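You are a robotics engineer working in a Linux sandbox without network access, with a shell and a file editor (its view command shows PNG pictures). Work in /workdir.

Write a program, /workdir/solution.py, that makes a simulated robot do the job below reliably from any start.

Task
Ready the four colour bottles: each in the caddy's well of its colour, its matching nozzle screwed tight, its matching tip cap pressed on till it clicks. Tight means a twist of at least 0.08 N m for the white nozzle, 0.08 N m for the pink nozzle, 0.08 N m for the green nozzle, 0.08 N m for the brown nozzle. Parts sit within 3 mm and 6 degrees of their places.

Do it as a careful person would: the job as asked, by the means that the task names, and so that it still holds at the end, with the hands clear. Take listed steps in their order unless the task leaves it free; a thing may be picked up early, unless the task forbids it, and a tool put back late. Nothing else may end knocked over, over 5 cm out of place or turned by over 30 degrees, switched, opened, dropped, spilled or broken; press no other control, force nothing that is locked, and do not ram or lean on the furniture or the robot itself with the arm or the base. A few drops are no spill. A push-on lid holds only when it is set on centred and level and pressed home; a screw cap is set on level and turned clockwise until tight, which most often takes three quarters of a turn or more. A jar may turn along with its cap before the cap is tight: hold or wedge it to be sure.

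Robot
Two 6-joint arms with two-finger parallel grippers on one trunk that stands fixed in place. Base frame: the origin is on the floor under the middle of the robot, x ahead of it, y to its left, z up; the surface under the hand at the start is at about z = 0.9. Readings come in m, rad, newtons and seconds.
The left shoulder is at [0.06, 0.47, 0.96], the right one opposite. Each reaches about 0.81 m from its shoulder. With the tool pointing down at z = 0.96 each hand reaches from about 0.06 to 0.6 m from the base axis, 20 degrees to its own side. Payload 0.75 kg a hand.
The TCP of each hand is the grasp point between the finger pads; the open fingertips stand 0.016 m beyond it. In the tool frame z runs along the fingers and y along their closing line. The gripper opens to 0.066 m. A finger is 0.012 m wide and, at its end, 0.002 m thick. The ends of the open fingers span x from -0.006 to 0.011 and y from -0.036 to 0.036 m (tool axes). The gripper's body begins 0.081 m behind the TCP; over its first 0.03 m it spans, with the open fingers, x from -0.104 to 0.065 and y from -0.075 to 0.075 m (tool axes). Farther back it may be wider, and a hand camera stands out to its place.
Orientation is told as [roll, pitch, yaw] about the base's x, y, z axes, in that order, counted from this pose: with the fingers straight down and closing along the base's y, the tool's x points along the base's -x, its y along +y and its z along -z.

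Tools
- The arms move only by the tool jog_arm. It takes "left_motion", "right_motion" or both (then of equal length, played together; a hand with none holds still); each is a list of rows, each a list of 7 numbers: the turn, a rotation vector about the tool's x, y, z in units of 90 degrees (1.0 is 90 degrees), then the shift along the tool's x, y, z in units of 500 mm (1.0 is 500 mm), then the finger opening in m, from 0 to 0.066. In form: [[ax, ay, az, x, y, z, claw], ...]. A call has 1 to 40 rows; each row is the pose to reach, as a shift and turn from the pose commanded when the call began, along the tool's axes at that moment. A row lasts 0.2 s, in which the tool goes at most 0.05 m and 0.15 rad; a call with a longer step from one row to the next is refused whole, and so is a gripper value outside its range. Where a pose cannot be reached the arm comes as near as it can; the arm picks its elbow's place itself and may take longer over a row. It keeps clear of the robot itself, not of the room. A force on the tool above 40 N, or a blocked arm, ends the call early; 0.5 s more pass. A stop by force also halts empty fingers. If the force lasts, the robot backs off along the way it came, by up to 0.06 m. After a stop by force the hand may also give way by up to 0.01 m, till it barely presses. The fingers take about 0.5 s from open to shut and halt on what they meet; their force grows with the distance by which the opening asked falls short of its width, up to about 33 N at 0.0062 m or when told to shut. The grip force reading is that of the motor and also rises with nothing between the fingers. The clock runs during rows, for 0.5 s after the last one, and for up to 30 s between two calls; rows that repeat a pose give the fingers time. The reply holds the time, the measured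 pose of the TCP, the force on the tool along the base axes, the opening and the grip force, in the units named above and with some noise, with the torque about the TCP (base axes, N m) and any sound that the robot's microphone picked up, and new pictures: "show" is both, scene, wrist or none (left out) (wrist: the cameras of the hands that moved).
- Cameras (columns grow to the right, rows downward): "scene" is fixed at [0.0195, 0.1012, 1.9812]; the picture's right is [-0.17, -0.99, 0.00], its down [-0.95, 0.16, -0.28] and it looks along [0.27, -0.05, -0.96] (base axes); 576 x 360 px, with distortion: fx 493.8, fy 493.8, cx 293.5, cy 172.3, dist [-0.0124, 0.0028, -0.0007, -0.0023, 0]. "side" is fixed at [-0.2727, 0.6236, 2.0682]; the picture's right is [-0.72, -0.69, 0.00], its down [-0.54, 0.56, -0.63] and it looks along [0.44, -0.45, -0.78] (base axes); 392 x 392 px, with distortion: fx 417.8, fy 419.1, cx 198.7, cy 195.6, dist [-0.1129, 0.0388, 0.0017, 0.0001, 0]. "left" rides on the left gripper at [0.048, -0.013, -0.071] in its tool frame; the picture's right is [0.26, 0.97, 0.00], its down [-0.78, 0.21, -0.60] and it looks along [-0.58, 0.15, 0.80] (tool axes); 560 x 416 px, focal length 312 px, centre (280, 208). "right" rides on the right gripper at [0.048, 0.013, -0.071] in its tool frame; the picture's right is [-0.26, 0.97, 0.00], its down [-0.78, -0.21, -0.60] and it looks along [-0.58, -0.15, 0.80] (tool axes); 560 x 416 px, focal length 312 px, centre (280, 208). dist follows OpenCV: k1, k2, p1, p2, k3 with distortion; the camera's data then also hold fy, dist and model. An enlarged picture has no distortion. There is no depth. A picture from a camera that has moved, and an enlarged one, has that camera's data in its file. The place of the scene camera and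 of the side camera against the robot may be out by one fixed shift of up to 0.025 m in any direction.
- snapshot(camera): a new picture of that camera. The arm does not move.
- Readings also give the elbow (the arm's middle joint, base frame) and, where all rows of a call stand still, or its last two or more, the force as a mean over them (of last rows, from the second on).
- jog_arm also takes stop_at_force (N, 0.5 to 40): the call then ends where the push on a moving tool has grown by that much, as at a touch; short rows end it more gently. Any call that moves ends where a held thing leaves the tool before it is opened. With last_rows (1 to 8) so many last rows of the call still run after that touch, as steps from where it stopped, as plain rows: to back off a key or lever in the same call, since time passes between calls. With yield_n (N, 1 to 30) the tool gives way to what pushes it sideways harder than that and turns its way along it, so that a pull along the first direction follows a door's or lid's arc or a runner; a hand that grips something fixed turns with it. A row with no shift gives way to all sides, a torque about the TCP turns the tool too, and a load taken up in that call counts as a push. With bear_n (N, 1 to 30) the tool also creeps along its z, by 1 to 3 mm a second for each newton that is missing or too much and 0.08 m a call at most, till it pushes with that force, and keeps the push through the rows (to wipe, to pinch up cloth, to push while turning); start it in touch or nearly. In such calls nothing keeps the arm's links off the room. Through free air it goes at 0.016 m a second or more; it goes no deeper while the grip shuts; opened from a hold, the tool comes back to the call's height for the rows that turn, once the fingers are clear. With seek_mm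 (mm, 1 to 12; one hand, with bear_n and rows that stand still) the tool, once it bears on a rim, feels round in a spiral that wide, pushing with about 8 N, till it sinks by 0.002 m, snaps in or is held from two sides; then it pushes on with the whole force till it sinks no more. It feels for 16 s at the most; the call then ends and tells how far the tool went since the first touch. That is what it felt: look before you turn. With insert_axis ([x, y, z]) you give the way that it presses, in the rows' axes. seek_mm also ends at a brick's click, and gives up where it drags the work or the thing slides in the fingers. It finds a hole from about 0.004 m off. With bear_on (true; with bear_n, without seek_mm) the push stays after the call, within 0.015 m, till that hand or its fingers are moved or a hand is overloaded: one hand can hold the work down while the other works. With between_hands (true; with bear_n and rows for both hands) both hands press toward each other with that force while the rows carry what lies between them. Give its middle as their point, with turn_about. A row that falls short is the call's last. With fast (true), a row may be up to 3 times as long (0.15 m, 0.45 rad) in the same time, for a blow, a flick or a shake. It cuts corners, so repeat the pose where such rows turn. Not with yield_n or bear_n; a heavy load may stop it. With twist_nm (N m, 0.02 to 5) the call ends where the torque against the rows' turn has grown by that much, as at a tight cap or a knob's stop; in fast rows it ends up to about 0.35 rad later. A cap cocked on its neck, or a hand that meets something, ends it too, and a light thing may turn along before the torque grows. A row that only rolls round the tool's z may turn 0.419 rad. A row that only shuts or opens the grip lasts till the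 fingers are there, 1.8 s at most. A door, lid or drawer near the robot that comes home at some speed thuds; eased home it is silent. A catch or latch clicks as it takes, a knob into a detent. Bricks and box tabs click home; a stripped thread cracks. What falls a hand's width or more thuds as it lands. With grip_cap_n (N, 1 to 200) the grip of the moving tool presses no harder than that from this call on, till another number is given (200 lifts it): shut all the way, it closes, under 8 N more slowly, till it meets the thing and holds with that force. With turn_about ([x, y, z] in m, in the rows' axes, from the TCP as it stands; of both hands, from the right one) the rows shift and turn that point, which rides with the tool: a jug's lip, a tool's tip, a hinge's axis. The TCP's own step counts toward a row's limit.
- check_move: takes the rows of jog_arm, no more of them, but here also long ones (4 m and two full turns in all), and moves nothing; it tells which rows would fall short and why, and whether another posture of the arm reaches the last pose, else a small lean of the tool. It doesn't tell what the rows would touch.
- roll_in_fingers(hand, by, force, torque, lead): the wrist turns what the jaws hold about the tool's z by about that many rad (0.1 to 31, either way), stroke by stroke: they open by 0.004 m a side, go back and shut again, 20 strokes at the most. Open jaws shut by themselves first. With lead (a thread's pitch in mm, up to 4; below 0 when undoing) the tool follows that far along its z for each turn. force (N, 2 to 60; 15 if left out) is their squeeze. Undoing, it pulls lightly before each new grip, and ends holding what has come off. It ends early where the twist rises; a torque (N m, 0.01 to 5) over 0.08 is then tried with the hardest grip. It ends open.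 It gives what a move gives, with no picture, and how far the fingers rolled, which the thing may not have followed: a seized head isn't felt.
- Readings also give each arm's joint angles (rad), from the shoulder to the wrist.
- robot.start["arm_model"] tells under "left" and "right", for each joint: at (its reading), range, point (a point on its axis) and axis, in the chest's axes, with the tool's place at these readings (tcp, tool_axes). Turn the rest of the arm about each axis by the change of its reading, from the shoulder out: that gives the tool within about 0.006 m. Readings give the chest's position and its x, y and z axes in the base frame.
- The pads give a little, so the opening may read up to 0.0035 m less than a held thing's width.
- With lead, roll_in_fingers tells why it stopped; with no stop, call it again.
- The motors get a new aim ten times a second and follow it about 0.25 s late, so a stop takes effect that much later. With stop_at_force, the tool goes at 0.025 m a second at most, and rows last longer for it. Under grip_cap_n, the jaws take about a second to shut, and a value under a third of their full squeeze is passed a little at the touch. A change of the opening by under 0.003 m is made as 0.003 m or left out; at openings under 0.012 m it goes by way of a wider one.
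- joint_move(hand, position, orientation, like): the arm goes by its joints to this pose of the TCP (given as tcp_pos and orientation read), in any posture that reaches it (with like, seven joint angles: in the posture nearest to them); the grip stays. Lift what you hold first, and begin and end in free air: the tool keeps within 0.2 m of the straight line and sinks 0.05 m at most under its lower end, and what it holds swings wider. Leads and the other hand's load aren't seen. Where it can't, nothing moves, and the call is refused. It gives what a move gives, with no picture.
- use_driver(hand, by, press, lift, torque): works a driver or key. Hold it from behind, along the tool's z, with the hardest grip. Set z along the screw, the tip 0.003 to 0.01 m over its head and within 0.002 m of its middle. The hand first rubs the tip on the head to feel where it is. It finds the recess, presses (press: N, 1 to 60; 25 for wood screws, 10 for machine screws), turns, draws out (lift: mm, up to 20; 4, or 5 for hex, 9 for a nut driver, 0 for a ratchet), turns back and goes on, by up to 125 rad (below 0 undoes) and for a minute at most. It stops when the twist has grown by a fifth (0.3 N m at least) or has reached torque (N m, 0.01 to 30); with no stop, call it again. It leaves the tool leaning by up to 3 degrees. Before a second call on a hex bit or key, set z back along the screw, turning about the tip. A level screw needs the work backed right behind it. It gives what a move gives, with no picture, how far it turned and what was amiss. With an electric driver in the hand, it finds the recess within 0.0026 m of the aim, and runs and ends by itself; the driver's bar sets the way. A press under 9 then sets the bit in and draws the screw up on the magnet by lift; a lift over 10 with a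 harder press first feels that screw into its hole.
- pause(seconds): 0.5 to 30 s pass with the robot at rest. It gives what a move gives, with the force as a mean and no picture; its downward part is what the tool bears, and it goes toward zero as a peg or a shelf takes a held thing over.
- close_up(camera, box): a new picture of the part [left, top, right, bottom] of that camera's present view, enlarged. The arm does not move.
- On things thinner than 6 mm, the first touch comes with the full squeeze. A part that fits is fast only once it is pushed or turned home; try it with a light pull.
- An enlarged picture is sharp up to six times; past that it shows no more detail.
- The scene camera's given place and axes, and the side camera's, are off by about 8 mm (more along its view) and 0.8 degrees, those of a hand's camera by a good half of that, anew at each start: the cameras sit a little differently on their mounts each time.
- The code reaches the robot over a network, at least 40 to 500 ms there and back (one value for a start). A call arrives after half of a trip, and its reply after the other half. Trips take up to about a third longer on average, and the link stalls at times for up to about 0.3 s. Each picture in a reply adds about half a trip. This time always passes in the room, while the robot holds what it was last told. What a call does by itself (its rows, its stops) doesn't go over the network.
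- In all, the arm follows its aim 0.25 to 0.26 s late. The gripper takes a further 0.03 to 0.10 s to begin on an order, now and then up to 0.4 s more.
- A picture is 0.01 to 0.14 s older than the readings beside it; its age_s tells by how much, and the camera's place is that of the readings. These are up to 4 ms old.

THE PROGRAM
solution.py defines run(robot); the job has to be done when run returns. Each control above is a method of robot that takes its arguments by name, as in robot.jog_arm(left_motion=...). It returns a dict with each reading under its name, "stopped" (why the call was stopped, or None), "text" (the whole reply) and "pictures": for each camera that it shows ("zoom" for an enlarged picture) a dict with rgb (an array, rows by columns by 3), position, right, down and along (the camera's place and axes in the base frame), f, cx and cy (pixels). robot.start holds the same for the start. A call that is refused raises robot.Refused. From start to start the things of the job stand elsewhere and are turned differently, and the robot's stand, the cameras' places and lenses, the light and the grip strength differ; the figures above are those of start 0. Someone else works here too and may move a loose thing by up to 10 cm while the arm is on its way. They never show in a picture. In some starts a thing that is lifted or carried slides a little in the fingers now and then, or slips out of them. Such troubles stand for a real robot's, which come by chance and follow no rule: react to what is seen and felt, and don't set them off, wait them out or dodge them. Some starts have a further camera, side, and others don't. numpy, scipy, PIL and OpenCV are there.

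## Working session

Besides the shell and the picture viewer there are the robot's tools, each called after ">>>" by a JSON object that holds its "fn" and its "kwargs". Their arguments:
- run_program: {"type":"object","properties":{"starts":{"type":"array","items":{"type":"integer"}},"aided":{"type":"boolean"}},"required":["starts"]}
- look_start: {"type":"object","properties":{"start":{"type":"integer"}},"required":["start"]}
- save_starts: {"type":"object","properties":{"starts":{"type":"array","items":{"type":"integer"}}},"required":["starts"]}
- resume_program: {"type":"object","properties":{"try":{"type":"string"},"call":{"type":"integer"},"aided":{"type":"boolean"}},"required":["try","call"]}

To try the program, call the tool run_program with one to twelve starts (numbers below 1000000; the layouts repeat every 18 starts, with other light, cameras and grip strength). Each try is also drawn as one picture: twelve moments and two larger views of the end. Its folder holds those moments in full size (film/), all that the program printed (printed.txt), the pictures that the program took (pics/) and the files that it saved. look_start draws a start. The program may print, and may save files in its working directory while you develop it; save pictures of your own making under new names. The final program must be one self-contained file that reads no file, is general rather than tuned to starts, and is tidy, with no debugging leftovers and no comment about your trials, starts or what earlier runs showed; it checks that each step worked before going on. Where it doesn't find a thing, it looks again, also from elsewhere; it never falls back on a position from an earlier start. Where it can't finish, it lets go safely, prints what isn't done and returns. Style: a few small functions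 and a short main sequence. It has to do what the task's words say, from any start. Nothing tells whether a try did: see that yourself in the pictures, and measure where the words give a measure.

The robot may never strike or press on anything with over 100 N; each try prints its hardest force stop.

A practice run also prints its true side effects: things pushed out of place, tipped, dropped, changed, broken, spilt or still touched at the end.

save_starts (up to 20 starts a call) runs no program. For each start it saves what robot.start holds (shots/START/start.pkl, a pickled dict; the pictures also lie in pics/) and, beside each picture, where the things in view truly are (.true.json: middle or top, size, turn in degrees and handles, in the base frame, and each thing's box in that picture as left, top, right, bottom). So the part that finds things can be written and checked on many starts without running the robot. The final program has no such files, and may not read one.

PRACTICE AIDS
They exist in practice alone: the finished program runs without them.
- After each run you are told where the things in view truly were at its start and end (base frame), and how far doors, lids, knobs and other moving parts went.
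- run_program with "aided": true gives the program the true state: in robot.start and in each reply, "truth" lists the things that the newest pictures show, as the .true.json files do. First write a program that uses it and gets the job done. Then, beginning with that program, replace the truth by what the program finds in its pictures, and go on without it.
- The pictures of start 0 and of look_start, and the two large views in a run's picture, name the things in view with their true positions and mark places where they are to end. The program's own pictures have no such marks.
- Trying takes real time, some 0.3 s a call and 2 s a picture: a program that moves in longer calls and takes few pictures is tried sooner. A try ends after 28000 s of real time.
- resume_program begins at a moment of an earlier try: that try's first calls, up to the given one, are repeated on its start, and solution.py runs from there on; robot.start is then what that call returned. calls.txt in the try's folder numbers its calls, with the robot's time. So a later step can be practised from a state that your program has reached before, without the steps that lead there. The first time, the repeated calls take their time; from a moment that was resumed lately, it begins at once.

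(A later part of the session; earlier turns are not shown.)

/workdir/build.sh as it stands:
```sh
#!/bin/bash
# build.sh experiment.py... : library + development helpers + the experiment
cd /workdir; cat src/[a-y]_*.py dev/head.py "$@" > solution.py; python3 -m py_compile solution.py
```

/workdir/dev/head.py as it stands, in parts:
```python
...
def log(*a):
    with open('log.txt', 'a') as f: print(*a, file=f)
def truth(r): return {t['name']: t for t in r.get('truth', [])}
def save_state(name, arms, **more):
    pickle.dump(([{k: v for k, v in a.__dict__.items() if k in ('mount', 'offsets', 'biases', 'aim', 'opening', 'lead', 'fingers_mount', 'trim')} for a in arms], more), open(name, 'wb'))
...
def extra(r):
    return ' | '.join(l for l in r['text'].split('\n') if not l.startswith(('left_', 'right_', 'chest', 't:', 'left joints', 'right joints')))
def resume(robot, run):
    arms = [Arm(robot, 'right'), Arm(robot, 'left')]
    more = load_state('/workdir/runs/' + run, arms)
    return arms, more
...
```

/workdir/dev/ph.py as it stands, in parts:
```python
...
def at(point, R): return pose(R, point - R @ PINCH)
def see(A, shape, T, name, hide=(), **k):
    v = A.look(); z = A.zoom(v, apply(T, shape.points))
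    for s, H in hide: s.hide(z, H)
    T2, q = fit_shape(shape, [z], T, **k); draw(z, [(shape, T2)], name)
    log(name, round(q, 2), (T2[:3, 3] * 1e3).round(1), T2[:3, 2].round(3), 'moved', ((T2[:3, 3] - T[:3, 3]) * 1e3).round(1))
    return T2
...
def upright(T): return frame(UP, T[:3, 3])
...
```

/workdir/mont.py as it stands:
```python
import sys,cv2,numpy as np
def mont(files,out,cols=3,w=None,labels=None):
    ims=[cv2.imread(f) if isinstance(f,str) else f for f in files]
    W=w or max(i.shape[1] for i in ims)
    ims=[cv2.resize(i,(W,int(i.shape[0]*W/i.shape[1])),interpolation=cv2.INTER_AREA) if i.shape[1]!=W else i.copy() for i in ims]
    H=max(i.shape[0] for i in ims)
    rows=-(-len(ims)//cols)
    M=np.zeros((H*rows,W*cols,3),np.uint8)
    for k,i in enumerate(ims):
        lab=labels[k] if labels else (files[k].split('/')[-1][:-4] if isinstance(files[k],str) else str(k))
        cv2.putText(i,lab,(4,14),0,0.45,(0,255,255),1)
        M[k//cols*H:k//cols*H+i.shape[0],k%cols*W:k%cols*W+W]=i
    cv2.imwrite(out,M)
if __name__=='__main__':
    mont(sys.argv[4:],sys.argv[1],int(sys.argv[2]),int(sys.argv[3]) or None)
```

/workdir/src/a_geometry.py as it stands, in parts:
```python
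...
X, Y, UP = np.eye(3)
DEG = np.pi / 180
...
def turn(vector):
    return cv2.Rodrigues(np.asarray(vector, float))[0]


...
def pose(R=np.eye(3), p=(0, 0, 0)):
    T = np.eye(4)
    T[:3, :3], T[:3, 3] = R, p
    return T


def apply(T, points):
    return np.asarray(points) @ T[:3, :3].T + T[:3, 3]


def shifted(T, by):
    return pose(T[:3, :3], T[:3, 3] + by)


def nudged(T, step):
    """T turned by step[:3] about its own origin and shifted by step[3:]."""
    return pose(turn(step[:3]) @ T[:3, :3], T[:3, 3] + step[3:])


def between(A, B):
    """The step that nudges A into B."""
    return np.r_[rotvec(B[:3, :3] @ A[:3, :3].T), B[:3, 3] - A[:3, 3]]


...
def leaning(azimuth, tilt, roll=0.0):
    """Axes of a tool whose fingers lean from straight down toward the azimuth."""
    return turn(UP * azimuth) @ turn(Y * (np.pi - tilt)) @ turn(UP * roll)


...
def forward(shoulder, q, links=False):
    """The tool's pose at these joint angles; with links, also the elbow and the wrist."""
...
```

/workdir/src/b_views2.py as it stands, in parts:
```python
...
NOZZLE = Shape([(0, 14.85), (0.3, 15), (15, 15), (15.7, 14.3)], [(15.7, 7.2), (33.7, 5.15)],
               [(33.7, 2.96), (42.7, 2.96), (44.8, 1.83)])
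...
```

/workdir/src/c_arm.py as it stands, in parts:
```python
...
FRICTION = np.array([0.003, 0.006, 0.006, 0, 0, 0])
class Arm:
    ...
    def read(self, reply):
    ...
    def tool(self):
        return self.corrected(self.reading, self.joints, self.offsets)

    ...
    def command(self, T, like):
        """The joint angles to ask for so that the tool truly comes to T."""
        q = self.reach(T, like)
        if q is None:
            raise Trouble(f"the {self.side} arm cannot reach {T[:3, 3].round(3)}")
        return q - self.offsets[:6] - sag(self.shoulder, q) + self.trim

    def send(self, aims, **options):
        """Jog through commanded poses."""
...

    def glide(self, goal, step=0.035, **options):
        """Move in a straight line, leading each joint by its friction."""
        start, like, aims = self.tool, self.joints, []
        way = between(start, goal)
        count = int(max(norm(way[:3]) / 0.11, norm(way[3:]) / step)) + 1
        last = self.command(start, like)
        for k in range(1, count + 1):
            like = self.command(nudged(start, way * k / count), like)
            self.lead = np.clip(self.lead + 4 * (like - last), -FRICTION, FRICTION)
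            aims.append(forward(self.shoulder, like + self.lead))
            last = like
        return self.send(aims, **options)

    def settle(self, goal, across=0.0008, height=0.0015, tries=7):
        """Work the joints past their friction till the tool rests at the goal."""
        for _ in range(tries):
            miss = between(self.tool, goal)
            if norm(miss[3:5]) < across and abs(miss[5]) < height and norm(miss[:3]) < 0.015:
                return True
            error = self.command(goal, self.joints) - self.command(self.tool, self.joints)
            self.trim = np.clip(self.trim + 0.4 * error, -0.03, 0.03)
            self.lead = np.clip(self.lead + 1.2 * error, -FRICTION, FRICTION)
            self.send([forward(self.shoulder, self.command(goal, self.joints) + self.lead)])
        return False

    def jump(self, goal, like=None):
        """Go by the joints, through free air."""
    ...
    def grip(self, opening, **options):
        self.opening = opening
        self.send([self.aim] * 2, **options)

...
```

```bash
cd /workdir; d=$(ls -d runs/* | tail -1); echo $d; cat $d/log.txt | sed 's/right joints allow[^]]*]//'; tail -1 $d/calls.txt; python3 mont.py v/m.png 3 400 $d/d0*.jpg
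```

```text
runs/016_start0
nozzle 0.99 [ 391.5 -263.8  908.7] [-0.    -0.001  1.   ] moved [-1.  -1.   0.7]
nozzle at 0.97 [ 391.5 -263.5  908.4] [ 0.001 -0.003  1.   ] moved [-0.   0.2 -0.4]
grip t 109.9 p [ 394.6 -264.8  927.7] F [0.3, 0.6, 5.3] M [-0.11, 0.04, 0.02] w 0.0288 33.1 None  ('brown nozzle', [0.387, -0.26, 0.931], -90.0, 0)
nozzle gripped 0.99 [ 391.8 -263.   908.5] [-0.005 -0.009  1.   ] moved [0.3 0.6 0.1]
lift t 113.0 p [ 394.7 -264.8 1060.5] F [-0.5, -0.2, -1.7] M [0.01, 0.02, 0.03] w 0.0288 33.1 None  ('brown nozzle', [0.388, -0.26, 1.063], -90.0, 0)
nozzle lifted 1.0 [ 391.2 -263.  1043.2] [-0.002  0.002  1.   ] moved [-0.6  0.   2. ]
bottle 0.7 [ 391.8 -105.   903.3] [-0.002 -0.     1.   ] moved [ 1.   8.  -8.7]
[ 390.8192 -112.9746  912.    ]
over t 123.5 p [ 388.4 -108.9 1054.4] F [-0.7, -2.1, -0.4] M [-0.03, 0.02, -0.04] w 0.0288 32.6 None 
down 0.118 t 124.6 p [ 388.5 -109.1 1046.8] F [2.3, 2.7, 1.5] M [-0.03, -0.02, 0.0] w 0.0288 32.7 None  ('brown nozzle', [0.385, -0.108, 1.05], 60.0, 0)
down 0.114 t 125.6 p [ 389.1 -108.6 1044. ] F [2.9, 2.8, 2.1] M [-0.01, 0.04, -0.03] w 0.0288 32.7 None  ('brown nozzle', [0.386, -0.108, 1.047], 60.0, 0)
down 0.11 t 126.6 p [ 388.6 -109.9 1041.9] F [2.2, 2.6, 6.0] M [-0.08, 0.08, -0.05] w 0.0288 33.5 None  ('brown nozzle', [0.385, -0.109, 1.045], 60.0, 0)
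down 0.106 t 127.8 p [ 388.2 -110.4 1041.9] F [1.5, 2.8, 7.5] M [-0.25, 0.25, -0.04] w 0.0288 32.9 None  ('brown nozzle', [0.385, -0.109, 1.045], 60.0, 0)
down 0.102 t 129.2 p [ 388.8 -110.1 1041.7] F [0.1, 0.2, 14.1] M [-0.37, 0.21, 0.0] w 0.0288 32.9 None  ('brown nozzle', [0.385, -0.109, 1.045], 60.0, 0)
on 1.0 [ 390.6 -112.8 1023. ] [-0.006 -0.     1.   ] moved [-0.5  0.4 -1.5]
roll 20 t 131.0 p [ 389.6 -109.8 1041.3] F [1.8, 0.9, 12.1] M [-0.2, 0.03, 0.05] w 0.0288 33.1 None  ('brown squeeze bottle', [0.385, -0.109, 0.971], -67.0, 0) ('brown nozzle', [0.385, -0.109, 1.045], 40.0, 0)
roll 40 t 132.1 p [ 390.6 -109.8 1041.4] F [2.2, 1.6, 11.7] M [-0.17, 0.07, 0.08] w 0.0288 32.3 None  ('brown squeeze bottle', [0.385, -0.109, 0.971], -67.0, 0) ('brown nozzle', [0.385, -0.109, 1.045], 20.0, 0)
roll 60 t 133.3 p [ 391.9 -110.9 1041.3] F [0.9, -1.0, 7.9] M [-0.14, -0.28, 0.06] w 0.0288 32.7 None  ('brown squeeze bottle', [0.385, -0.11, 0.972], -67.0, 0) ('brown nozzle', [0.386, -0.11, 1.045], 0.0, 0)
roll 80 t 134.5 p [ 392.2 -111.4 1040.9] F [1.0, -0.4, 8.5] M [-0.12, -0.16, 0.03] w 0.0286 33.1 None  ('brown squeeze bottle', [0.385, -0.109, 0.972], -67.0, 0) ('brown nozzle', [0.385, -0.11, 1.045], -20.0, 0)
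roll 100 t 135.8 p [ 392.9 -112.  1040.8] F [1.7, 0.8, 14.0] M [-0.24, -0.02, 0.01] w 0.0286 32.7 None  ('brown squeeze bottle', [0.385, -0.109, 0.971], -67.0, 0) ('brown nozzle', [0.385, -0.109, 1.044], -39.0, 0)
roll 120 t 137.2 p [ 392.6 -112.8 1040.4] F [-0.5, -1.2, 8.1] M [-0.17, -0.14, 0.02] w 0.0286 32.6 None  ('brown squeeze bottle', [0.385, -0.109, 0.971], -67.0, 0) ('brown nozzle', [0.385, -0.109, 1.044], -60.0, 0)
roll 140 t 138.4 p [ 392.6 -113.7 1039.9] F [0.6, -1.7, 9.6] M [-0.3, 0.02, 0.08] w 0.0288 32.9 None  ('brown squeeze bottle', [0.385, -0.109, 0.971], -67.0, 0) ('brown nozzle', [0.385, -0.109, 1.044], -79.0, 0)
roll 160 t 139.6 p [ 392.3 -114.2 1039.7] F [0.3, -1.4, 10.1] M [-0.2, 0.06, 0.07] w 0.0288 33.2 None  ('brown squeeze bottle', [0.385, -0.109, 0.971], -67.0, 0) ('brown nozzle', [0.385, -0.109, 1.044], -99.0, 0)
roll 180 t 140.7 p [ 391.9 -114.8 1039.4] F [-1.3, -3.6, 7.9] M [-0.18, 0.01, 0.01] w 0.0288 33.2 None  ('brown squeeze bottle', [0.385, -0.109, 0.972], -67.0, 0) ('brown nozzle', [0.386, -0.109, 1.044], -120.0, 0)
roll 200 t 142.0 p [ 391.3 -114.8 1039.4] F [-2.7, -5.5, 7.8] M [-0.14, -0.01, 0.09] w 0.0288 32.8 None  ('brown squeeze bottle', [0.386, -0.109, 0.972], -67.0, 0) ('brown nozzle', [0.386, -0.109, 1.044], -139.0, 0)
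roll 220 t 143.2 p [ 390.9 -114.4 1039.3] F [-1.4, -2.9, 10.3] M [-0.21, 0.09, 0.02] w 0.0288 33.1 None  ('brown squeeze bottle', [0.386, -0.109, 0.972], -67.0, 1) ('brown nozzle', [0.387, -0.108, 1.044], -159.0, 1)
roll 240 t 144.4 p [ 390.5 -113.6 1039.2] F [-1.4, -2.8, 9.7] M [-0.15, 0.08, 0.06] w 0.0286 32.5 None  ('brown squeeze bottle', [0.386, -0.109, 0.972], -67.0, 1) ('brown nozzle', [0.387, -0.107, 1.044], -179.0, 1)
roll 260 t 145.6 p [ 390.6 -113.4 1039.1] F [-0.5, -1.1, 12.0] M [-0.13, 0.04, 0.07] w 0.0286 32.5 None right hand out of reach, approached as far as the arm can: row 1 (row 1: joint 6 at its end (1 is at the shoulder); short by 0.001 m and 0.052 rad) ('brown squeeze bottle', [0.386, -0.109, 0.972], -67.0, 2) ('brown nozzle', [0.388, -0.107, 1.044], 174.0, 2)
126 145.6 s jog_arm
```

View /workdir/v/m.png

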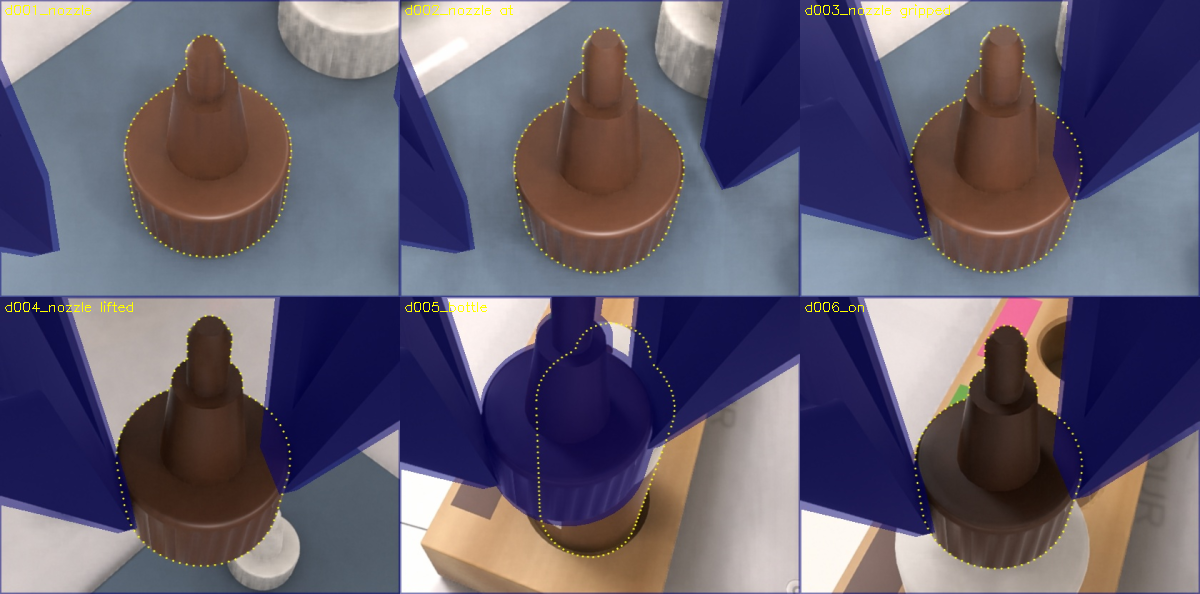

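```bash
cd /workdir; python3 - <<'E'
s=open('src/c_arm.py').read()
i=s.index('    def glide'); j=s.index('    def settle')
s=s[:i]+'''    def follow(self, path, **options):
        """Move through these true poses, leading each joint by its friction."""
        like, aims = self.command(self.tool, self.joints), []
        for T in path:
            last, like = like, self.command(T, like)
            self.lead = np.clip(self.lead + 4 * (like - last), -FRICTION, FRICTION)
            aims.append(forward(self.shoulder, like + self.lead))
        return self.send(aims, **options)

    def glide(self, goal, step=0.035, **options):
        way = between(self.tool, goal)
        count = int(max(norm(way[:3]) / 0.11, norm(way[3:]) / step)) + 1
        return self.follow([nudged(self.tool, way * k / count) for k in range(1, count + 1)], **options)

'''+s[j:]
open('src/c_arm.py','w').write(s)
s=open('dev/head.py').read()
s=s.replace("'left joints', 'right joints')","'left joints', 'right joints')")
open('dev/head.py','w').write(s)
E
cat >> dev/ph.py <<'E'
def about(T, p, a): return pose(p=p) @ pose(turn(UP * a)) @ pose(p=-np.asarray(p)) @ T
E
cat > dev/e7.py <<'E'
def run(robot):
    (R, L), S = resume(robot, '016_start0/state.pkl')
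    H, W = S['H'], S['W']
    N = R.tool @ H; T0 = R.tool
    for stroke in range(3):
        for k in range(1, 11):
            R.follow([shifted(about(T0, N[:3, 3], -(k - 1 + j / 3) * 20 * DEG), -.008 * UP) for j in (1, 2, 3)], show='wrist')
            r = R.reply; t = truth(r)
            log(stroke, k * 20, round(R.tool[2, 3] * 1e3, 1), r['right_wrist_force'], r['right_ft_torque'], 'lag', round(between(R.tool, about(T0, N[:3, 3], -k * 20 * DEG))[2] * 1e3), r['right_gripper_width'], [(t[n]['centre'], t[n]['yaw'], t[n]['tilt']) for n in ('brown nozzle', 'brown squeeze bottle')], t['colour caddy']['yaw'], r['stopped'], extra(r))
        T1 = about(T0, N[:3, 3], -200 * DEG)
        R.glide(T1); R.grip(.04)
        R.follow([about(T0, N[:3, 3], -a * DEG) for a in np.arange(195, -1, -5)])
        N = see(R, NOZZLE, N, 'n'); T0 = at(apply(N, UP * .0095), T0[:3, :3]); R.settle(T0); R.grip(0.)
E
./build.sh dev/ph.py dev/e7.py; sed -n 112,115p runs/016_start0/calls.txt
```

```text
112 129.4 s snapshot
113 129.7 s close_up
114 131.0 s jog_arm
115 132.1 s jog_arm
```

>>> {"fn": "resume_program", "kwargs": {"try": "016_start0", "call": 113, "aided": true}}

```text
start 0: the program ran to its end; ended at 221 s after 58 calls; force stops 0; side effects: brown nozzle is still touched; picture: runs/017_start0/film.png
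truly, at the start (base frame, m): colour caddy middle [0.389, -0.008, 0.921], turned -96.0 degrees; white squeeze bottle middle [0.4, 0.24, 0.967], turned -100.0 degrees; pink squeeze bottle middle [0.31, 0.24, 0.967], turned -92.0 degrees; green squeeze bottle middle [0.33, 0.321, 0.967], turned -7.0 degrees; brown squeeze bottle middle [0.4, 0.33, 0.967], turned -76.0 degrees; white nozzle middle [0.395, -0.31, 0.93], turned -90.0 degrees; pink nozzle middle [0.247, -0.298, 0.911], turned -168.0 degrees; green nozzle middle [0.324, -0.461, 0.915], turned 114.0 degrees; brown nozzle middle [0.387, -0.26, 0.93], turned -90.0 degrees; white tip cap middle [0.343, -0.282, 0.914], turned -55.0 degrees; pink tip cap middle [0.265, -0.093, 0.906], turned 117.0 degrees; green tip cap middle [0.478, -0.271, 0.906], turned 74.0 degrees; brown tip cap middle [0.315, -0.31, 0.917], turned -90.0 degrees; nozzle board middle [0.355, -0.285, 0.907], turned -90.0 degrees; digital scale tare button middle [0.544, 0.48, 0.919], slid to -0.0 (shut 0.0, open 0.002); bottle board middle [0.355, 0.285, 0.904], turned -90.0 degrees
truly, at the end (base frame, m): colour caddy middle [0.389, -0.008, 0.921], turned -96.0 degrees; white squeeze bottle middle [0.4, 0.24, 0.967], turned -100.0 degrees; pink squeeze bottle middle [0.31, 0.24, 0.967], turned -92.0 degrees; green squeeze bottle middle [0.33, 0.321, 0.967], turned -7.0 degrees; brown squeeze bottle middle [0.385, -0.11, 0.972], turned -129.0 degrees; white nozzle middle [0.395, -0.31, 0.93], turned -90.0 degrees; pink nozzle middle [0.247, -0.298, 0.911], turned -168.0 degrees; green nozzle middle [0.324, -0.461, 0.915], turned 114.0 degrees; brown nozzle middle [0.385, -0.111, 1.041], turned -161.0 degrees; white tip cap middle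 [0.342, -0.283, 0.914], turned -137.0 degrees; pink tip cap middle [0.265, -0.093, 0.906], turned 117.0 degrees; green tip cap middle [0.478, -0.271, 0.906], turned 74.0 degrees; brown tip cap middle [0.315, -0.31, 0.917], turned -90.0 degrees; nozzle board middle [0.355, -0.285, 0.907], turned -90.0 degrees; colour bottle leaflet middle [0.585, 0.013, 1.033], turned -89.0 degrees; bottle board middle [0.355, 0.285, 0.904], turned -90.0 degrees
truly, parts that move: digital scale tare button slides from 0 (shut) to 2 (open) mm: -0 at the start, -0 to -0 on the way, -0 at the end
```

```bash
cd /workdir; d=$(ls -d runs/* | tail -1); echo $d; cat $d/log.txt; tail -1 $d/calls.txt
```

```text
runs/017_start0
0 20 1041.4 [-4.2, -6.0, 5.4] [-0.13, 0.34, 0.04] lag -8 0.0288 [([0.385, -0.109, 1.045], 41.0, 0), ([0.385, -0.109, 0.972], -67.0, 0)] -96.0 None 
0 40 1041.2 [-3.8, -4.1, 3.5] [-0.06, 0.12, 0.04] lag -6 0.0288 [([0.385, -0.109, 1.045], 20.0, 0), ([0.385, -0.109, 0.971], -67.0, 0)] -96.0 None 
0 60 1041.3 [-4.1, -5.0, 4.0] [-0.07, 0.05, 0.05] lag -5 0.0288 [([0.386, -0.109, 1.045], 0.0, 0), ([0.386, -0.109, 0.972], -67.0, 0)] -96.0 None 
0 80 1041.2 [-3.7, -3.6, 4.1] [-0.13, 0.09, 0.06] lag -3 0.0288 [([0.387, -0.109, 1.045], -20.0, 1), ([0.386, -0.109, 0.972], -68.0, 1)] -96.0 None 
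0 100 1041.0 [-4.0, -4.3, 3.6] [-0.13, -0.12, 0.05] lag -3 0.0288 [([0.387, -0.11, 1.045], -40.0, 1), ([0.386, -0.109, 0.972], -68.0, 1)] -96.0 None 
0 120 1040.9 [-3.8, -4.4, 2.5] [-0.15, -0.12, 0.05] lag -8 0.0288 [([0.388, -0.11, 1.045], -59.0, 1), ([0.386, -0.109, 0.972], -68.0, 1)] -96.0 None 
0 140 1040.5 [1.1, 1.9, 11.7] [-0.21, 0.04, 0.09] lag -4 0.0288 [([0.387, -0.11, 1.044], -79.0, 1), ([0.386, -0.109, 0.972], -68.0, 1)] -96.0 None 
0 160 1040.4 [0.6, 0.9, 6.0] [-0.16, -0.02, 0.03] lag -10 0.0286 [([0.387, -0.11, 1.044], -99.0, 1), ([0.386, -0.109, 0.972], -68.0, 1)] -96.0 None 
0 180 1039.7 [1.2, 1.8, 6.1] [-0.12, -0.08, 0.06] lag -6 0.0286 [([0.386, -0.109, 1.044], -119.0, 0), ([0.386, -0.109, 0.972], -68.0, 0)] -96.0 None 
0 200 1039.8 [2.5, 2.1, 7.2] [-0.12, -0.15, 0.02] lag -4 0.0286 [([0.386, -0.109, 1.044], -139.0, 0), ([0.386, -0.109, 0.972], -68.0, 0)] -96.0 None 
n 1.0 [ 390.  -114.1 1021.4] [-0.004  0.001  1.   ] moved [-1.1 -1.1 -2.9]
1 20 1039.6 [-0.1, 0.6, 5.4] [-0.29, 0.22, 0.04] lag -13 0.0285 [([0.385, -0.11, 1.044], -158.0, 1), ([0.386, -0.11, 0.972], -70.0, 1)] -96.0 None 
1 40 1039.5 [-2.0, -4.0, 1.8] [0.0, -0.12, 0.04] lag -13 0.0285 [([0.385, -0.111, 1.043], -178.0, 1), ([0.386, -0.11, 0.972], -72.0, 1)] -96.0 None 
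1 60 1039.1 [-0.1, -0.8, 1.1] [-0.13, 0.1, 0.02] lag -13 0.0285 [([0.386, -0.111, 1.043], 162.0, 0), ([0.386, -0.11, 0.972], -78.0, 0)] -96.0 None 
1 80 1038.8 [0.6, 0.7, 3.9] [-0.14, 0.03, 0.06] lag -14 0.0285 [([0.386, -0.11, 1.043], 142.0, 0), ([0.386, -0.11, 0.972], -87.0, 0)] -96.0 None 
1 100 1039.0 [1.4, 1.6, 4.3] [-0.17, 0.07, 0.04] lag -11 0.0285 [([0.387, -0.11, 1.043], 122.0, 0), ([0.386, -0.11, 0.972], -94.0, 0)] -96.0 None 
1 120 1038.9 [-0.3, 1.4, 3.2] [-0.11, -0.03, 0.02] lag -11 0.0285 [([0.387, -0.111, 1.043], 102.0, 1), ([0.386, -0.111, 0.972], -97.0, 1)] -96.0 None 
1 140 1038.6 [2.7, 2.6, 7.8] [-0.18, -0.04, 0.02] lag -17 0.0285 [([0.387, -0.111, 1.043], 82.0, 1), ([0.386, -0.11, 0.972], -99.0, 1)] -96.0 None 
1 160 1038.5 [1.3, 1.3, 5.0] [-0.06, -0.09, 0.04] lag -8 0.0283 [([0.386, -0.112, 1.043], 62.0, 1), ([0.386, -0.111, 0.972], -99.0, 1)] -96.0 None 
1 180 1038.4 [4.8, 4.3, 5.5] [-0.06, -0.1, 0.08] lag -12 0.0283 [([0.386, -0.112, 1.043], 42.0, 1), ([0.386, -0.111, 0.972], -99.0, 1)] -96.0 None 
1 200 1038.3 [4.6, 3.8, 5.5] [-0.06, -0.06, 0.03] lag -16 0.0283 [([0.386, -0.113, 1.043], 22.0, 1), ([0.386, -0.111, 0.972], -100.0, 1)] -96.0 None 
n 1.0 [ 389.9 -113.8 1020. ] [-0.003  0.001  1.   ] moved [-0.   0.3 -1.4]
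2 20 1039.0 [-2.4, -2.4, 2.3] [-0.2, 0.23, 0.04] lag -14 0.0286 [([0.384, -0.11, 1.042], 2.0, 1), ([0.385, -0.11, 0.972], -101.0, 1)] -96.0 None 
2 40 1038.6 [-3.5, -4.9, 1.6] [-0.01, 0.13, 0.05] lag -9 0.0286 [([0.385, -0.11, 1.042], -18.0, 0), ([0.385, -0.11, 0.972], -103.0, 0)] -96.0 None 
2 60 1038.5 [-1.8, -2.4, 0.1] [-0.05, 0.12, 0.05] lag -14 0.0285 [([0.385, -0.11, 1.042], -38.0, 0), ([0.385, -0.11, 0.972], -106.0, 0)] -96.0 None 
2 80 1038.3 [-1.7, -1.2, 2.9] [-0.16, 0.03, 0.06] lag -18 0.0285 [([0.386, -0.11, 1.042], -58.0, 0), ([0.386, -0.11, 0.972], -106.0, 0)] -96.0 None 
2 100 1038.1 [0.0, -0.8, 3.3] [-0.21, 0.07, -0.02] lag -12 0.0285 [([0.387, -0.11, 1.042], -78.0, 0), ([0.386, -0.11, 0.972], -107.0, 0)] -96.0 None 
2 120 1038.0 [-2.4, -1.8, 0.5] [0.03, -0.13, 0.08] lag -10 0.0285 [([0.387, -0.111, 1.042], -98.0, 1), ([0.386, -0.11, 0.972], -108.0, 1)] -96.0 None 
2 140 1038.1 [-1.7, -2.5, 0.6] [0.04, -0.15, 0.02] lag -15 0.0285 [([0.387, -0.111, 1.041], -118.0, 1), ([0.386, -0.11, 0.972], -110.0, 1)] -96.0 None 
2 160 1037.6 [4.0, 3.1, 8.0] [-0.12, -0.07, 0.05] lag -14 0.0285 [([0.386, -0.111, 1.041], -138.0, 1), ([0.386, -0.11, 0.972], -113.0, 1)] -96.0 None 
2 180 1037.7 [3.0, 4.1, 6.5] [-0.09, -0.1, 0.07] lag -19 0.0285 [([0.386, -0.112, 1.041], -158.0, 1), ([0.386, -0.111, 0.972], -126.0, 1)] -96.0 None 
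2 200 1037.7 [2.7, 2.3, 2.4] [0.0, -0.15, 0.07] lag -9 0.0285 [([0.386, -0.112, 1.041], -178.0, 1), ([0.386, -0.111, 0.972], -146.0, 1)] -96.0 None 
n 0.99 [ 390.3 -114.  1018.8] [-0.003 -0.     1.   ] moved [ 0.3 -0.1 -1.2]
171 220.8 s jog_arm
```

```bash
cd /workdir; cat > dev/e8.py <<'E'
def run(robot):
    (R, L), S = resume(robot, '016_start0/state.pkl')
    R.opening = 0.; R.jump(R.tool)
    N = see(R, NOZZLE, R.tool @ S['H'], 'n'); T0 = R.tool
    save_state('state.pkl', [R, L], **S)
    k = 0
    for depth in (.01, .02, .03, .04):
        R.glide(shifted(about(T0, N[:3, 3], -k * 10 * DEG), -depth * UP), step=.005)
        for i in range(5):
            k += 1
            R.follow([shifted(about(T0, N[:3, 3], -(k - 1 + min(j, 3) / 3) * 10 * DEG), -depth * UP) for j in (1, 2, 3, 4, 5, 6)], show='wrist')
            r = R.reply; t = truth(r)
            log(depth, k * 10, round(R.tool[2, 3] * 1e3, 1), r['right_wrist_force'], r['right_ft_torque'], 'lag', (between(R.tool, about(T0, N[:3, 3], -k * 10 * DEG)) * 1e3).round(), [(t[n]['centre'], t[n]['yaw'], t[n]['tilt']) for n in ('brown nozzle', 'brown squeeze bottle')], t['brown nozzle']['yaw'] - t['brown squeeze bottle']['yaw'], r['stopped'], extra(r))
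E
./build.sh dev/ph.py dev/e8.py
```

```text
(no output)
```

>>> {"fn": "resume_program", "kwargs": {"try": "017_start0", "call": 171, "aided": true}}

```text
start 0: the program ran to its end; ended at 269 s after 27 calls; force stops 0; side effects: brown squeezer is still touched; brown nozzle is still touched; picture: runs/018_start0/film.png
truly, at the start (base frame, m): colour caddy middle [0.389, -0.008, 0.921], turned -96.0 degrees; white squeeze bottle middle [0.4, 0.24, 0.967], turned -100.0 degrees; pink squeeze bottle middle [0.31, 0.24, 0.967], turned -92.0 degrees; green squeeze bottle middle [0.33, 0.321, 0.967], turned -7.0 degrees; brown squeeze bottle middle [0.4, 0.33, 0.967], turned -76.0 degrees; white nozzle middle [0.395, -0.31, 0.93], turned -90.0 degrees; pink nozzle middle [0.247, -0.298, 0.911], turned -168.0 degrees; green nozzle middle [0.324, -0.461, 0.915], turned 114.0 degrees; brown nozzle middle [0.387, -0.26, 0.93], turned -90.0 degrees; white tip cap middle [0.343, -0.282, 0.914], turned -55.0 degrees; pink tip cap middle [0.265, -0.093, 0.906], turned 117.0 degrees; green tip cap middle [0.478, -0.271, 0.906], turned 74.0 degrees; brown tip cap middle [0.315, -0.31, 0.917], turned -90.0 degrees; nozzle board middle [0.355, -0.285, 0.907], turned -90.0 degrees; digital scale tare button middle [0.544, 0.48, 0.919], slid to -0.0 (shut 0.0, open 0.002); bottle board middle [0.355, 0.285, 0.904], turned -90.0 degrees
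truly, at the end (base frame, m): colour caddy middle [0.389, -0.008, 0.921], turned -96.0 degrees; white squeeze bottle middle [0.4, 0.24, 0.967], turned -100.0 degrees; pink squeeze bottle middle [0.31, 0.24, 0.967], turned -92.0 degrees; green squeeze bottle middle [0.33, 0.321, 0.967], turned -7.0 degrees; brown squeeze bottle middle [0.386, -0.109, 0.971], turned 55.0 degrees; white nozzle middle [0.395, -0.31, 0.93], turned -90.0 degrees; pink nozzle middle [0.247, -0.298, 0.911], turned -168.0 degrees; green nozzle middle [0.324, -0.461, 0.915], turned 114.0 degrees; brown nozzle middle [0.386, -0.109, 1.041], turned 2.0 degrees; white tip cap middle [0.342, -0.283, 0.914], turned -137.0 degrees; pink tip cap middle [0.265, -0.093, 0.906], turned 117.0 degrees; brown tip cap middle [0.315, -0.31, 0.917], turned -90.0 degrees; nozzle board middle [0.355, -0.285, 0.907], turned -90.0 degrees; colour bottle leaflet middle [0.585, 0.013, 1.033], turned -89.0 degrees; bottle board middle [0.355, 0.285, 0.904], turned -90.0 degrees; digital scale tare button middle [0.544, 0.48, 0.919], slid to -0.0 (shut 0.0, open 0.002)
truly, parts that move: digital scale tare button slides from 0 (shut) to 2 (open) mm: -0 at the start, -0 to -0 on the way, -0 at the end
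```

```bash
cd /workdir; d=$(ls -d runs/* | tail -1); echo $d; cat $d/log.txt; tail -1 $d/calls.txt
```

```text
runs/018_start0
n 0.99 [ 390.2 -114.  1019.1] [-0.014 -0.008  1.   ] moved [-0.8  0.5 -1.7]
0.01 10 1038.1 [-3.0, -3.6, 7.1] [-0.32, 0.33, 0.1] lag [-15.  13.  -4.   1.   1.  -0.] [([0.384, -0.111, 1.041], -171.0, 1), ([0.385, -0.11, 0.972], -135.0, 1)] -36.0 None 
0.01 20 1038.0 [-1.5, -3.0, 7.5] [-0.24, 0.38, 0.12] lag [-14.  11.  -4.   0.  -0.   0.] [([0.385, -0.11, 1.041], 179.0, 1), ([0.386, -0.11, 0.972], -145.0, 1)] 324.0 None 
0.01 30 1038.0 [-2.4, -3.0, 8.2] [-0.21, 0.38, 0.12] lag [-18.  12.  -5.   1.  -0.   0.] [([0.385, -0.11, 1.041], 169.0, 1), ([0.385, -0.11, 0.972], -155.0, 1)] 324.0 None 
0.01 40 1037.9 [-3.8, -4.8, 7.0] [-0.04, 0.16, 0.07] lag [-17.  10.  -6.   1.  -0.   0.] [([0.384, -0.11, 1.041], 159.0, 1), ([0.385, -0.11, 0.972], -165.0, 1)] 324.0 None 
0.01 50 1038.0 [1.0, -0.6, 11.2] [-0.18, 0.31, 0.12] lag [-19.  12.  -5.   0.  -1.   0.] [([0.385, -0.109, 1.041], 149.0, 0), ([0.385, -0.109, 0.972], -175.0, 0)] 324.0 None 
0.02 60 1037.9 [-3.6, -4.5, 14.7] [-0.04, 0.15, 0.1] lag [-36.  27.  -5.   0.  -1.   0.] [([0.385, -0.108, 1.041], 139.0, 1), ([0.385, -0.109, 0.972], -178.0, 1)] 317.0 None 
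0.02 70 1037.6 [-4.4, -4.7, 13.6] [0.04, -0.02, 0.12] lag [-36.  32.  -5.  -0.  -1.   0.] [([0.386, -0.109, 1.041], 129.0, 0), ([0.385, -0.109, 0.972], 175.0, 0)] -46.0 None 
0.02 80 1037.3 [-1.5, -3.1, 14.9] [0.0, 0.25, 0.07] lag [-35.  31.  -1.   0.  -1.   1.] [([0.386, -0.109, 1.041], 119.0, 0), ([0.385, -0.109, 0.971], 166.0, 0)] -47.0 None 
0.02 90 1037.4 [-4.2, -3.9, 15.8] [-0.03, 0.03, 0.14] lag [-33.  32.  -9.   0.  -1.   1.] [([0.386, -0.109, 1.041], 109.0, 0), ([0.385, -0.109, 0.972], 157.0, 0)] -48.0 None 
0.02 100 1037.4 [-0.8, -1.4, 15.9] [-0.21, 0.11, 0.15] lag [-30.  31.  -8.  -0.  -2.   1.] [([0.386, -0.109, 1.041], 99.0, 1), ([0.386, -0.109, 0.972], 152.0, 1)] -53.0 None 
0.03 110 1036.9 [-4.4, -4.9, 18.4] [-0.13, -0.09, 0.22] lag [-46.  47. -10.  -0.  -1.   1.] [([0.386, -0.109, 1.041], 90.0, 0), ([0.386, -0.109, 0.972], 142.0, 0)] -52.0 None 
0.03 120 1036.9 [-4.1, -4.3, 20.7] [-0.19, -0.04, 0.15] lag [-46.  48.  -7.  -0.  -1.   1.] [([0.386, -0.109, 1.041], 80.0, 0), ([0.386, -0.109, 0.971], 132.0, 0)] -52.0 None 
0.03 130 1036.6 [-1.3, -1.2, 22.9] [-0.26, 0.09, 0.14] lag [-46.  49. -10.  -0.  -1.   2.] [([0.386, -0.109, 1.041], 70.0, 0), ([0.386, -0.109, 0.971], 122.0, 0)] -52.0 None 
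0.03 140 1036.3 [-3.9, -3.3, 21.3] [-0.24, 0.02, 0.17] lag [-46.  45. -12.  -0.  -1.   2.] [([0.386, -0.11, 1.041], 60.0, 0), ([0.386, -0.109, 0.971], 112.0, 0)] -52.0 None 
0.03 150 1036.0 [-0.1, -0.6, 27.6] [-0.29, 0.18, 0.13] lag [-47.  47. -13.  -1.  -1.   2.] [([0.386, -0.109, 1.041], 50.0, 0), ([0.386, -0.109, 0.971], 103.0, 0)] -53.0 None 
0.04 160 1030.7 [-3.4, -2.6, 26.1] [-0.21, 0.13, 0.17] lag [-51.  53. -10.  -0.  -2.   7.] [([0.386, -0.109, 1.041], 43.0, 0), ([0.385, -0.109, 0.971], 95.0, 0)] -52.0 None 
0.04 170 1030.6 [-3.0, -3.0, 23.9] [-0.12, 0.08, 0.18] lag [-50.  53. -12.  -1.  -1.   8.] [([0.386, -0.109, 1.041], 33.0, 0), ([0.386, -0.109, 0.971], 85.0, 0)] -52.0 None 
0.04 180 1030.4 [-1.4, -0.3, 28.1] [-0.14, 0.12, 0.18] lag [-49.  51.  -8.  -1.  -2.   8.] [([0.386, -0.109, 1.041], 22.0, 0), ([0.386, -0.109, 0.971], 75.0, 0)] -53.0 None 
0.04 190 1030.2 [-2.9, -3.4, 24.7] [-0.03, 0.09, 0.2] lag [-50.  46.  -5.  -0.  -1.   8.] [([0.386, -0.109, 1.041], 12.0, 0), ([0.385, -0.109, 0.971], 65.0, 0)] -53.0 None 
0.04 200 1030.1 [-0.9, -2.5, 26.2] [-0.17, 0.16, 0.1] lag [-50.  48. -10.  -1.  -1.   8.] [([0.386, -0.109, 1.041], 2.0, 0), ([0.386, -0.109, 0.971], 55.0, 0)] -53.0 None 
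198 269.2 s jog_arm
```

```bash
cd /workdir; cat > dev/e8.py <<'E'
def run(robot):
    (R, L), S = resume(robot, '016_start0/state.pkl')
    R.opening = 0.; R.jump(R.tool)
    N = see(R, NOZZLE, R.tool @ S['H'], 'n'); R.grip(.04)
    N = upright(see(R, NOZZLE, N, 'n'))
    T0 = at(apply(N, UP * .0095), leaning(130 * DEG, 0))
    for depth, side in ((None, 0), (.0, 0), (.01, 0), (.02, 0), (.02, .005), (.02, .01), (.02, .015), (.02, .02), (.02, .03)):
        R.glide(T0); R.settle(T0)
        if depth is not None: R.grip(0.)
        d = -(depth or 0) * UP + side * S['caddy'][:3, 0]
        R.glide(shifted(T0, d), step=.005); M = []
        for k in range(1, 10):
            R.follow([shifted(about(T0, N[:3, 3], -(k - 1 + min(j, 3) / 3) * 10 * DEG), d) for j in (1, 2, 3)], show='wrist' if k == 9 else None)
            r = R.reply; M.append(np.r_[r['right_wrist_force'], r['right_ft_torque'], between(R.tool, about(T0, N[:3, 3], -k * 10 * DEG))[2] * 1e3])
            if extra(r) or r['stopped']: log(r['stopped'], extra(r))
        t = truth(r)
        log(depth, side, round(R.tool[2, 3] * 1e3, 1), np.mean(M[2:], 0).round(3), [(t[n]['centre'], t[n]['yaw'], t[n]['tilt']) for n in ('brown nozzle', 'brown squeeze bottle', 'colour caddy')], (t['brown nozzle']['yaw'] - t['brown squeeze bottle']['yaw']) % 360 - 360)
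        R.glide(about(T0, N[:3, 3], -90 * DEG)); R.grip(.04)
    R.glide(shifted(R.tool, UP * .06))
    save_state('state.pkl', [R, L], **S)
E
./build.sh dev/ph.py dev/e8.py
```

```text
(no output)
```

>>> {"fn": "resume_program", "kwargs": {"try": "017_start0", "call": 171, "aided": true}}

```text
start 0: the program crashed; ended at 230 s after 13 calls; force stops 0; side effects: brown nozzle is still touched; picture: runs/019_start0/film.png
truly, at the start (base frame, m): colour caddy middle [0.389, -0.008, 0.921], turned -96.0 degrees; white squeeze bottle middle [0.4, 0.24, 0.967], turned -100.0 degrees; pink squeeze bottle middle [0.31, 0.24, 0.967], turned -92.0 degrees; green squeeze bottle middle [0.33, 0.321, 0.967], turned -7.0 degrees; brown squeeze bottle middle [0.4, 0.33, 0.967], turned -76.0 degrees; white nozzle middle [0.395, -0.31, 0.93], turned -90.0 degrees; pink nozzle middle [0.247, -0.298, 0.911], turned -168.0 degrees; green nozzle middle [0.324, -0.461, 0.915], turned 114.0 degrees; brown nozzle middle [0.387, -0.26, 0.93], turned -90.0 degrees; white tip cap middle [0.343, -0.282, 0.914], turned -55.0 degrees; pink tip cap middle [0.265, -0.093, 0.906], turned 117.0 degrees; green tip cap middle [0.478, -0.271, 0.906], turned 74.0 degrees; brown tip cap middle [0.315, -0.31, 0.917], turned -90.0 degrees; nozzle board middle [0.355, -0.285, 0.907], turned -90.0 degrees; digital scale tare button middle [0.544, 0.48, 0.919], slid to -0.0 (shut 0.0, open 0.002); bottle board middle [0.355, 0.285, 0.904], turned -90.0 degrees
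truly, at the end (base frame, m): colour caddy middle [0.389, -0.008, 0.921], turned -96.0 degrees; white squeeze bottle middle [0.4, 0.24, 0.967], turned -100.0 degrees; pink squeeze bottle middle [0.31, 0.24, 0.967], turned -92.0 degrees; green squeeze bottle middle [0.33, 0.321, 0.967], turned -7.0 degrees; brown squeeze bottle middle [0.385, -0.11, 0.972], turned -128.0 degrees; white nozzle middle [0.395, -0.31, 0.93], turned -90.0 degrees; pink nozzle middle [0.247, -0.298, 0.911], turned -168.0 degrees; green nozzle middle [0.324, -0.461, 0.915], turned 114.0 degrees; brown nozzle middle [0.384, -0.111, 1.041], turned -160.0 degrees; white tip cap middle [0.342, -0.283, 0.914], turned -137.0 degrees; pink tip cap middle [0.265, -0.093, 0.906], turned 117.0 degrees; brown tip cap middle [0.315, -0.31, 0.917], turned -90.0 degrees; nozzle board middle [0.355, -0.285, 0.907], turned -90.0 degrees; colour bottle leaflet middle [0.585, 0.013, 1.033], turned -89.0 degrees; bottle board middle [0.355, 0.285, 0.904], turned -90.0 degrees; digital scale tare button middle [0.544, 0.48, 0.919], slid to -0.0 (shut 0.0, open 0.002)
truly, parts that move: digital scale tare button slides from 0 (shut) to 2 (open) mm: -0 at the start, -0 to -0 on the way, -0 at the end
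Traceback (most recent call last):
  File "solution.py", line 739, in run
    R.follow([shifted(about(T0, N[:3, 3], -(k - 1 + min(j, 3) / 3) * 10 * DEG), d) for j in (1, 2, 3)], show='wrist' if k == 9 else None)
    ~~~~~~~~^^^^^^^^^^^^^^^^^^^^^^^^^^^^^^^^^^^^^^^^^^^^^^^^^^^^^^^^^^^^^^^^^^^^^^^^^^^^^^^^^^^^^^^^^^^^^^^^^^^^^^^^^^^^^^^^^^^^^^^^^^^^^
  File "solution.py", line 489, in follow
    return self.send(aims, **options)
           ~~~~~~~~~^^^^^^^^^^^^^^^^^
  File "solution.py", line 475, in send
    self.read(self.robot.jog_arm(**{self.side + "_motion": np.array(rows).tolist()}, **options))
              ~~~~~~~~~~~~~~~~~~^^^^^^^^^^^^^^^^^^^^^^^^^^^^^^^^^^^^^^^^^^^^^^^^^^^^^^^^^^^^^^^
Refused: show must be both, scene, wrist or none
```

```bash
cd /workdir; d=$(ls -d runs/* | tail -1); echo $d; cat $d/log.txt; tail -1 $d/calls.txt
```

```text
runs/019_start0
n 0.99 [ 390.2 -114.  1019.1] [-0.014 -0.008  1.   ] moved [-0.8  0.5 -1.7]
n 0.56 [ 385.1 -116.8 1020. ] [0.077 0.1   0.992] moved [-5.  -2.8  0.9]
183 230.1 s jog_arm
```

```bash
cd /workdir; sed -i "s/if k == 9 else None/if k == 9 else 'none'/; s/N = upright(see(R, NOZZLE, N, 'n'))/N = upright(N)/" dev/e8.py; ./build.sh dev/ph.py dev/e8.py
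```

```text
(no output)
```

>>> {"fn": "resume_program", "kwargs": {"try": "017_start0", "call": 171, "aided": true}}

```text
start 0: the program ran to its end; ended at 429 s after 154 calls; force stops 0; side effects: none; picture: runs/020_start0/film.png
truly, at the start (base frame, m): colour caddy middle [0.389, -0.008, 0.921], turned -96.0 degrees; white squeeze bottle middle [0.4, 0.24, 0.967], turned -100.0 degrees; pink squeeze bottle middle [0.31, 0.24, 0.967], turned -92.0 degrees; green squeeze bottle middle [0.33, 0.321, 0.967], turned -7.0 degrees; brown squeeze bottle middle [0.4, 0.33, 0.967], turned -76.0 degrees; white nozzle middle [0.395, -0.31, 0.93], turned -90.0 degrees; pink nozzle middle [0.247, -0.298, 0.911], turned -168.0 degrees; green nozzle middle [0.324, -0.461, 0.915], turned 114.0 degrees; brown nozzle middle [0.387, -0.26, 0.93], turned -90.0 degrees; white tip cap middle [0.343, -0.282, 0.914], turned -55.0 degrees; pink tip cap middle [0.265, -0.093, 0.906], turned 117.0 degrees; green tip cap middle [0.478, -0.271, 0.906], turned 74.0 degrees; brown tip cap middle [0.315, -0.31, 0.917], turned -90.0 degrees; nozzle board middle [0.355, -0.285, 0.907], turned -90.0 degrees; digital scale tare button middle [0.544, 0.48, 0.919], slid to -0.0 (shut 0.0, open 0.002); bottle board middle [0.355, 0.285, 0.904], turned -90.0 degrees
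truly, at the end (base frame, m): colour caddy middle [0.426, -0.038, 0.921], turned -119.0 degrees; white squeeze bottle middle [0.4, 0.24, 0.967], turned -100.0 degrees; pink squeeze bottle middle [0.31, 0.24, 0.967], turned -92.0 degrees; green squeeze bottle middle [0.33, 0.321, 0.967], turned -7.0 degrees; brown squeeze bottle middle [0.382, -0.13, 0.971], turned -44.0 degrees; white nozzle middle [0.392, -0.318, 0.93], turned -90.0 degrees; pink nozzle middle [0.247, -0.298, 0.911], turned -168.0 degrees; green nozzle middle [0.324, -0.461, 0.915], turned 114.0 degrees; brown nozzle middle [0.382, -0.13, 1.041], turned -97.0 degrees; white tip cap middle [0.34, -0.29, 0.915], turned -137.0 degrees; pink tip cap middle [0.265, -0.093, 0.906], turned 117.0 degrees; green tip cap middle [0.478, -0.271, 0.906], turned 74.0 degrees; brown tip cap middle [0.312, -0.317, 0.917], turned -91.0 degrees; nozzle board middle [0.352, -0.293, 0.907], turned -90.0 degrees; colour bottle leaflet middle [0.629, 0.002, 1.033], turned -94.0 degrees; bottle board middle [0.355, 0.285, 0.904], turned -90.0 degrees
truly, parts that move: digital scale tare button slides from 0 (shut) to 2 (open) mm: -0 at the start, -0 to -0 on the way, -0 at the end
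```

```bash
cd /workdir; d=$(ls -d runs/* | tail -1); echo $d; cat $d/log.txt; tail -1 $d/calls.txt
```

```text
runs/020_start0
n 1.0 [ 390.2 -114.  1019.1] [-0.014 -0.008  1.   ] moved [-0.8  0.6 -1.7]
None 0 1038.5 [-2.1   -2.529 -1.243 -0.001 -0.02   0.021 -4.821] [([0.386, -0.11, 1.041], -162.0, 0), ([0.386, -0.11, 0.971], -130.0, 0), ([0.389, -0.008, 0.921], -96.0, 0)] -32.0
0.0 0 1039.3 [-1.086 -0.643 -1.671 -0.011  0.056  0.039 -9.105] [([0.386, -0.11, 1.043], 108.0, 0), ([0.386, -0.11, 0.974], 140.0, 0), ([0.389, -0.008, 0.921], -96.0, 0)] -32.0
0.01 0 1039.1 [ -1.7    -1.771   6.029  -0.123   0.03    0.093 -12.793] [([0.386, -0.111, 1.041], 18.0, 0), ([0.386, -0.111, 0.972], 56.0, 0), ([0.389, -0.008, 0.921], -96.0, 0)] -38.0
0.02 0 1035.3 [ -1.057  -0.986  12.6    -0.139   0.017   0.134 -13.456] [([0.386, -0.109, 1.041], -70.0, 0), ([0.386, -0.109, 0.971], -30.0, 0), ([0.389, -0.008, 0.921], -96.0, 0)] -40.0
0.02 0.005 1036.4 [  0.257   0.514  12.286  -0.083  -0.109   0.161 -20.928] [([0.386, -0.112, 1.041], -160.0, 1), ([0.386, -0.111, 0.972], -114.0, 1), ([0.389, -0.008, 0.921], -96.0, 0)] -46.0
0.02 0.01 1039.5 [  0.643   2.271  16.371  -0.054  -0.006   0.199 -28.522] [([0.383, -0.116, 1.042], 111.0, 3), ([0.385, -0.112, 0.972], 163.0, 3), ([0.389, -0.008, 0.921], -96.0, 0)] -52.0
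0.02 0.015 1039.8 [  1.286   3.614  14.386   0.074  -0.007   0.289 -29.711] [([0.381, -0.117, 1.042], 20.0, 4), ([0.384, -0.113, 0.973], 73.0, 4), ([0.389, -0.008, 0.921], -96.0, 0)] -53.0
0.02 0.02 1036.7 [  2.657   4.586  12.171   0.061  -0.011   0.319 -32.4  ] [([0.381, -0.123, 1.042], -58.0, 5), ([0.385, -0.118, 0.973], -5.0, 5), ([0.401, -0.014, 0.921], -102.0, 0)] -53.0
0.02 0.03 1037.6 [  5.057   5.671  11.829  -0.021  -0.204   0.441 -33.845] [([0.378, -0.144, 1.043], -95.0, 7), ([0.384, -0.138, 0.974], -42.0, 7), ([0.43, -0.04, 0.926], -119.0, 2)] -53.0
325 429.2 s jog_arm
```

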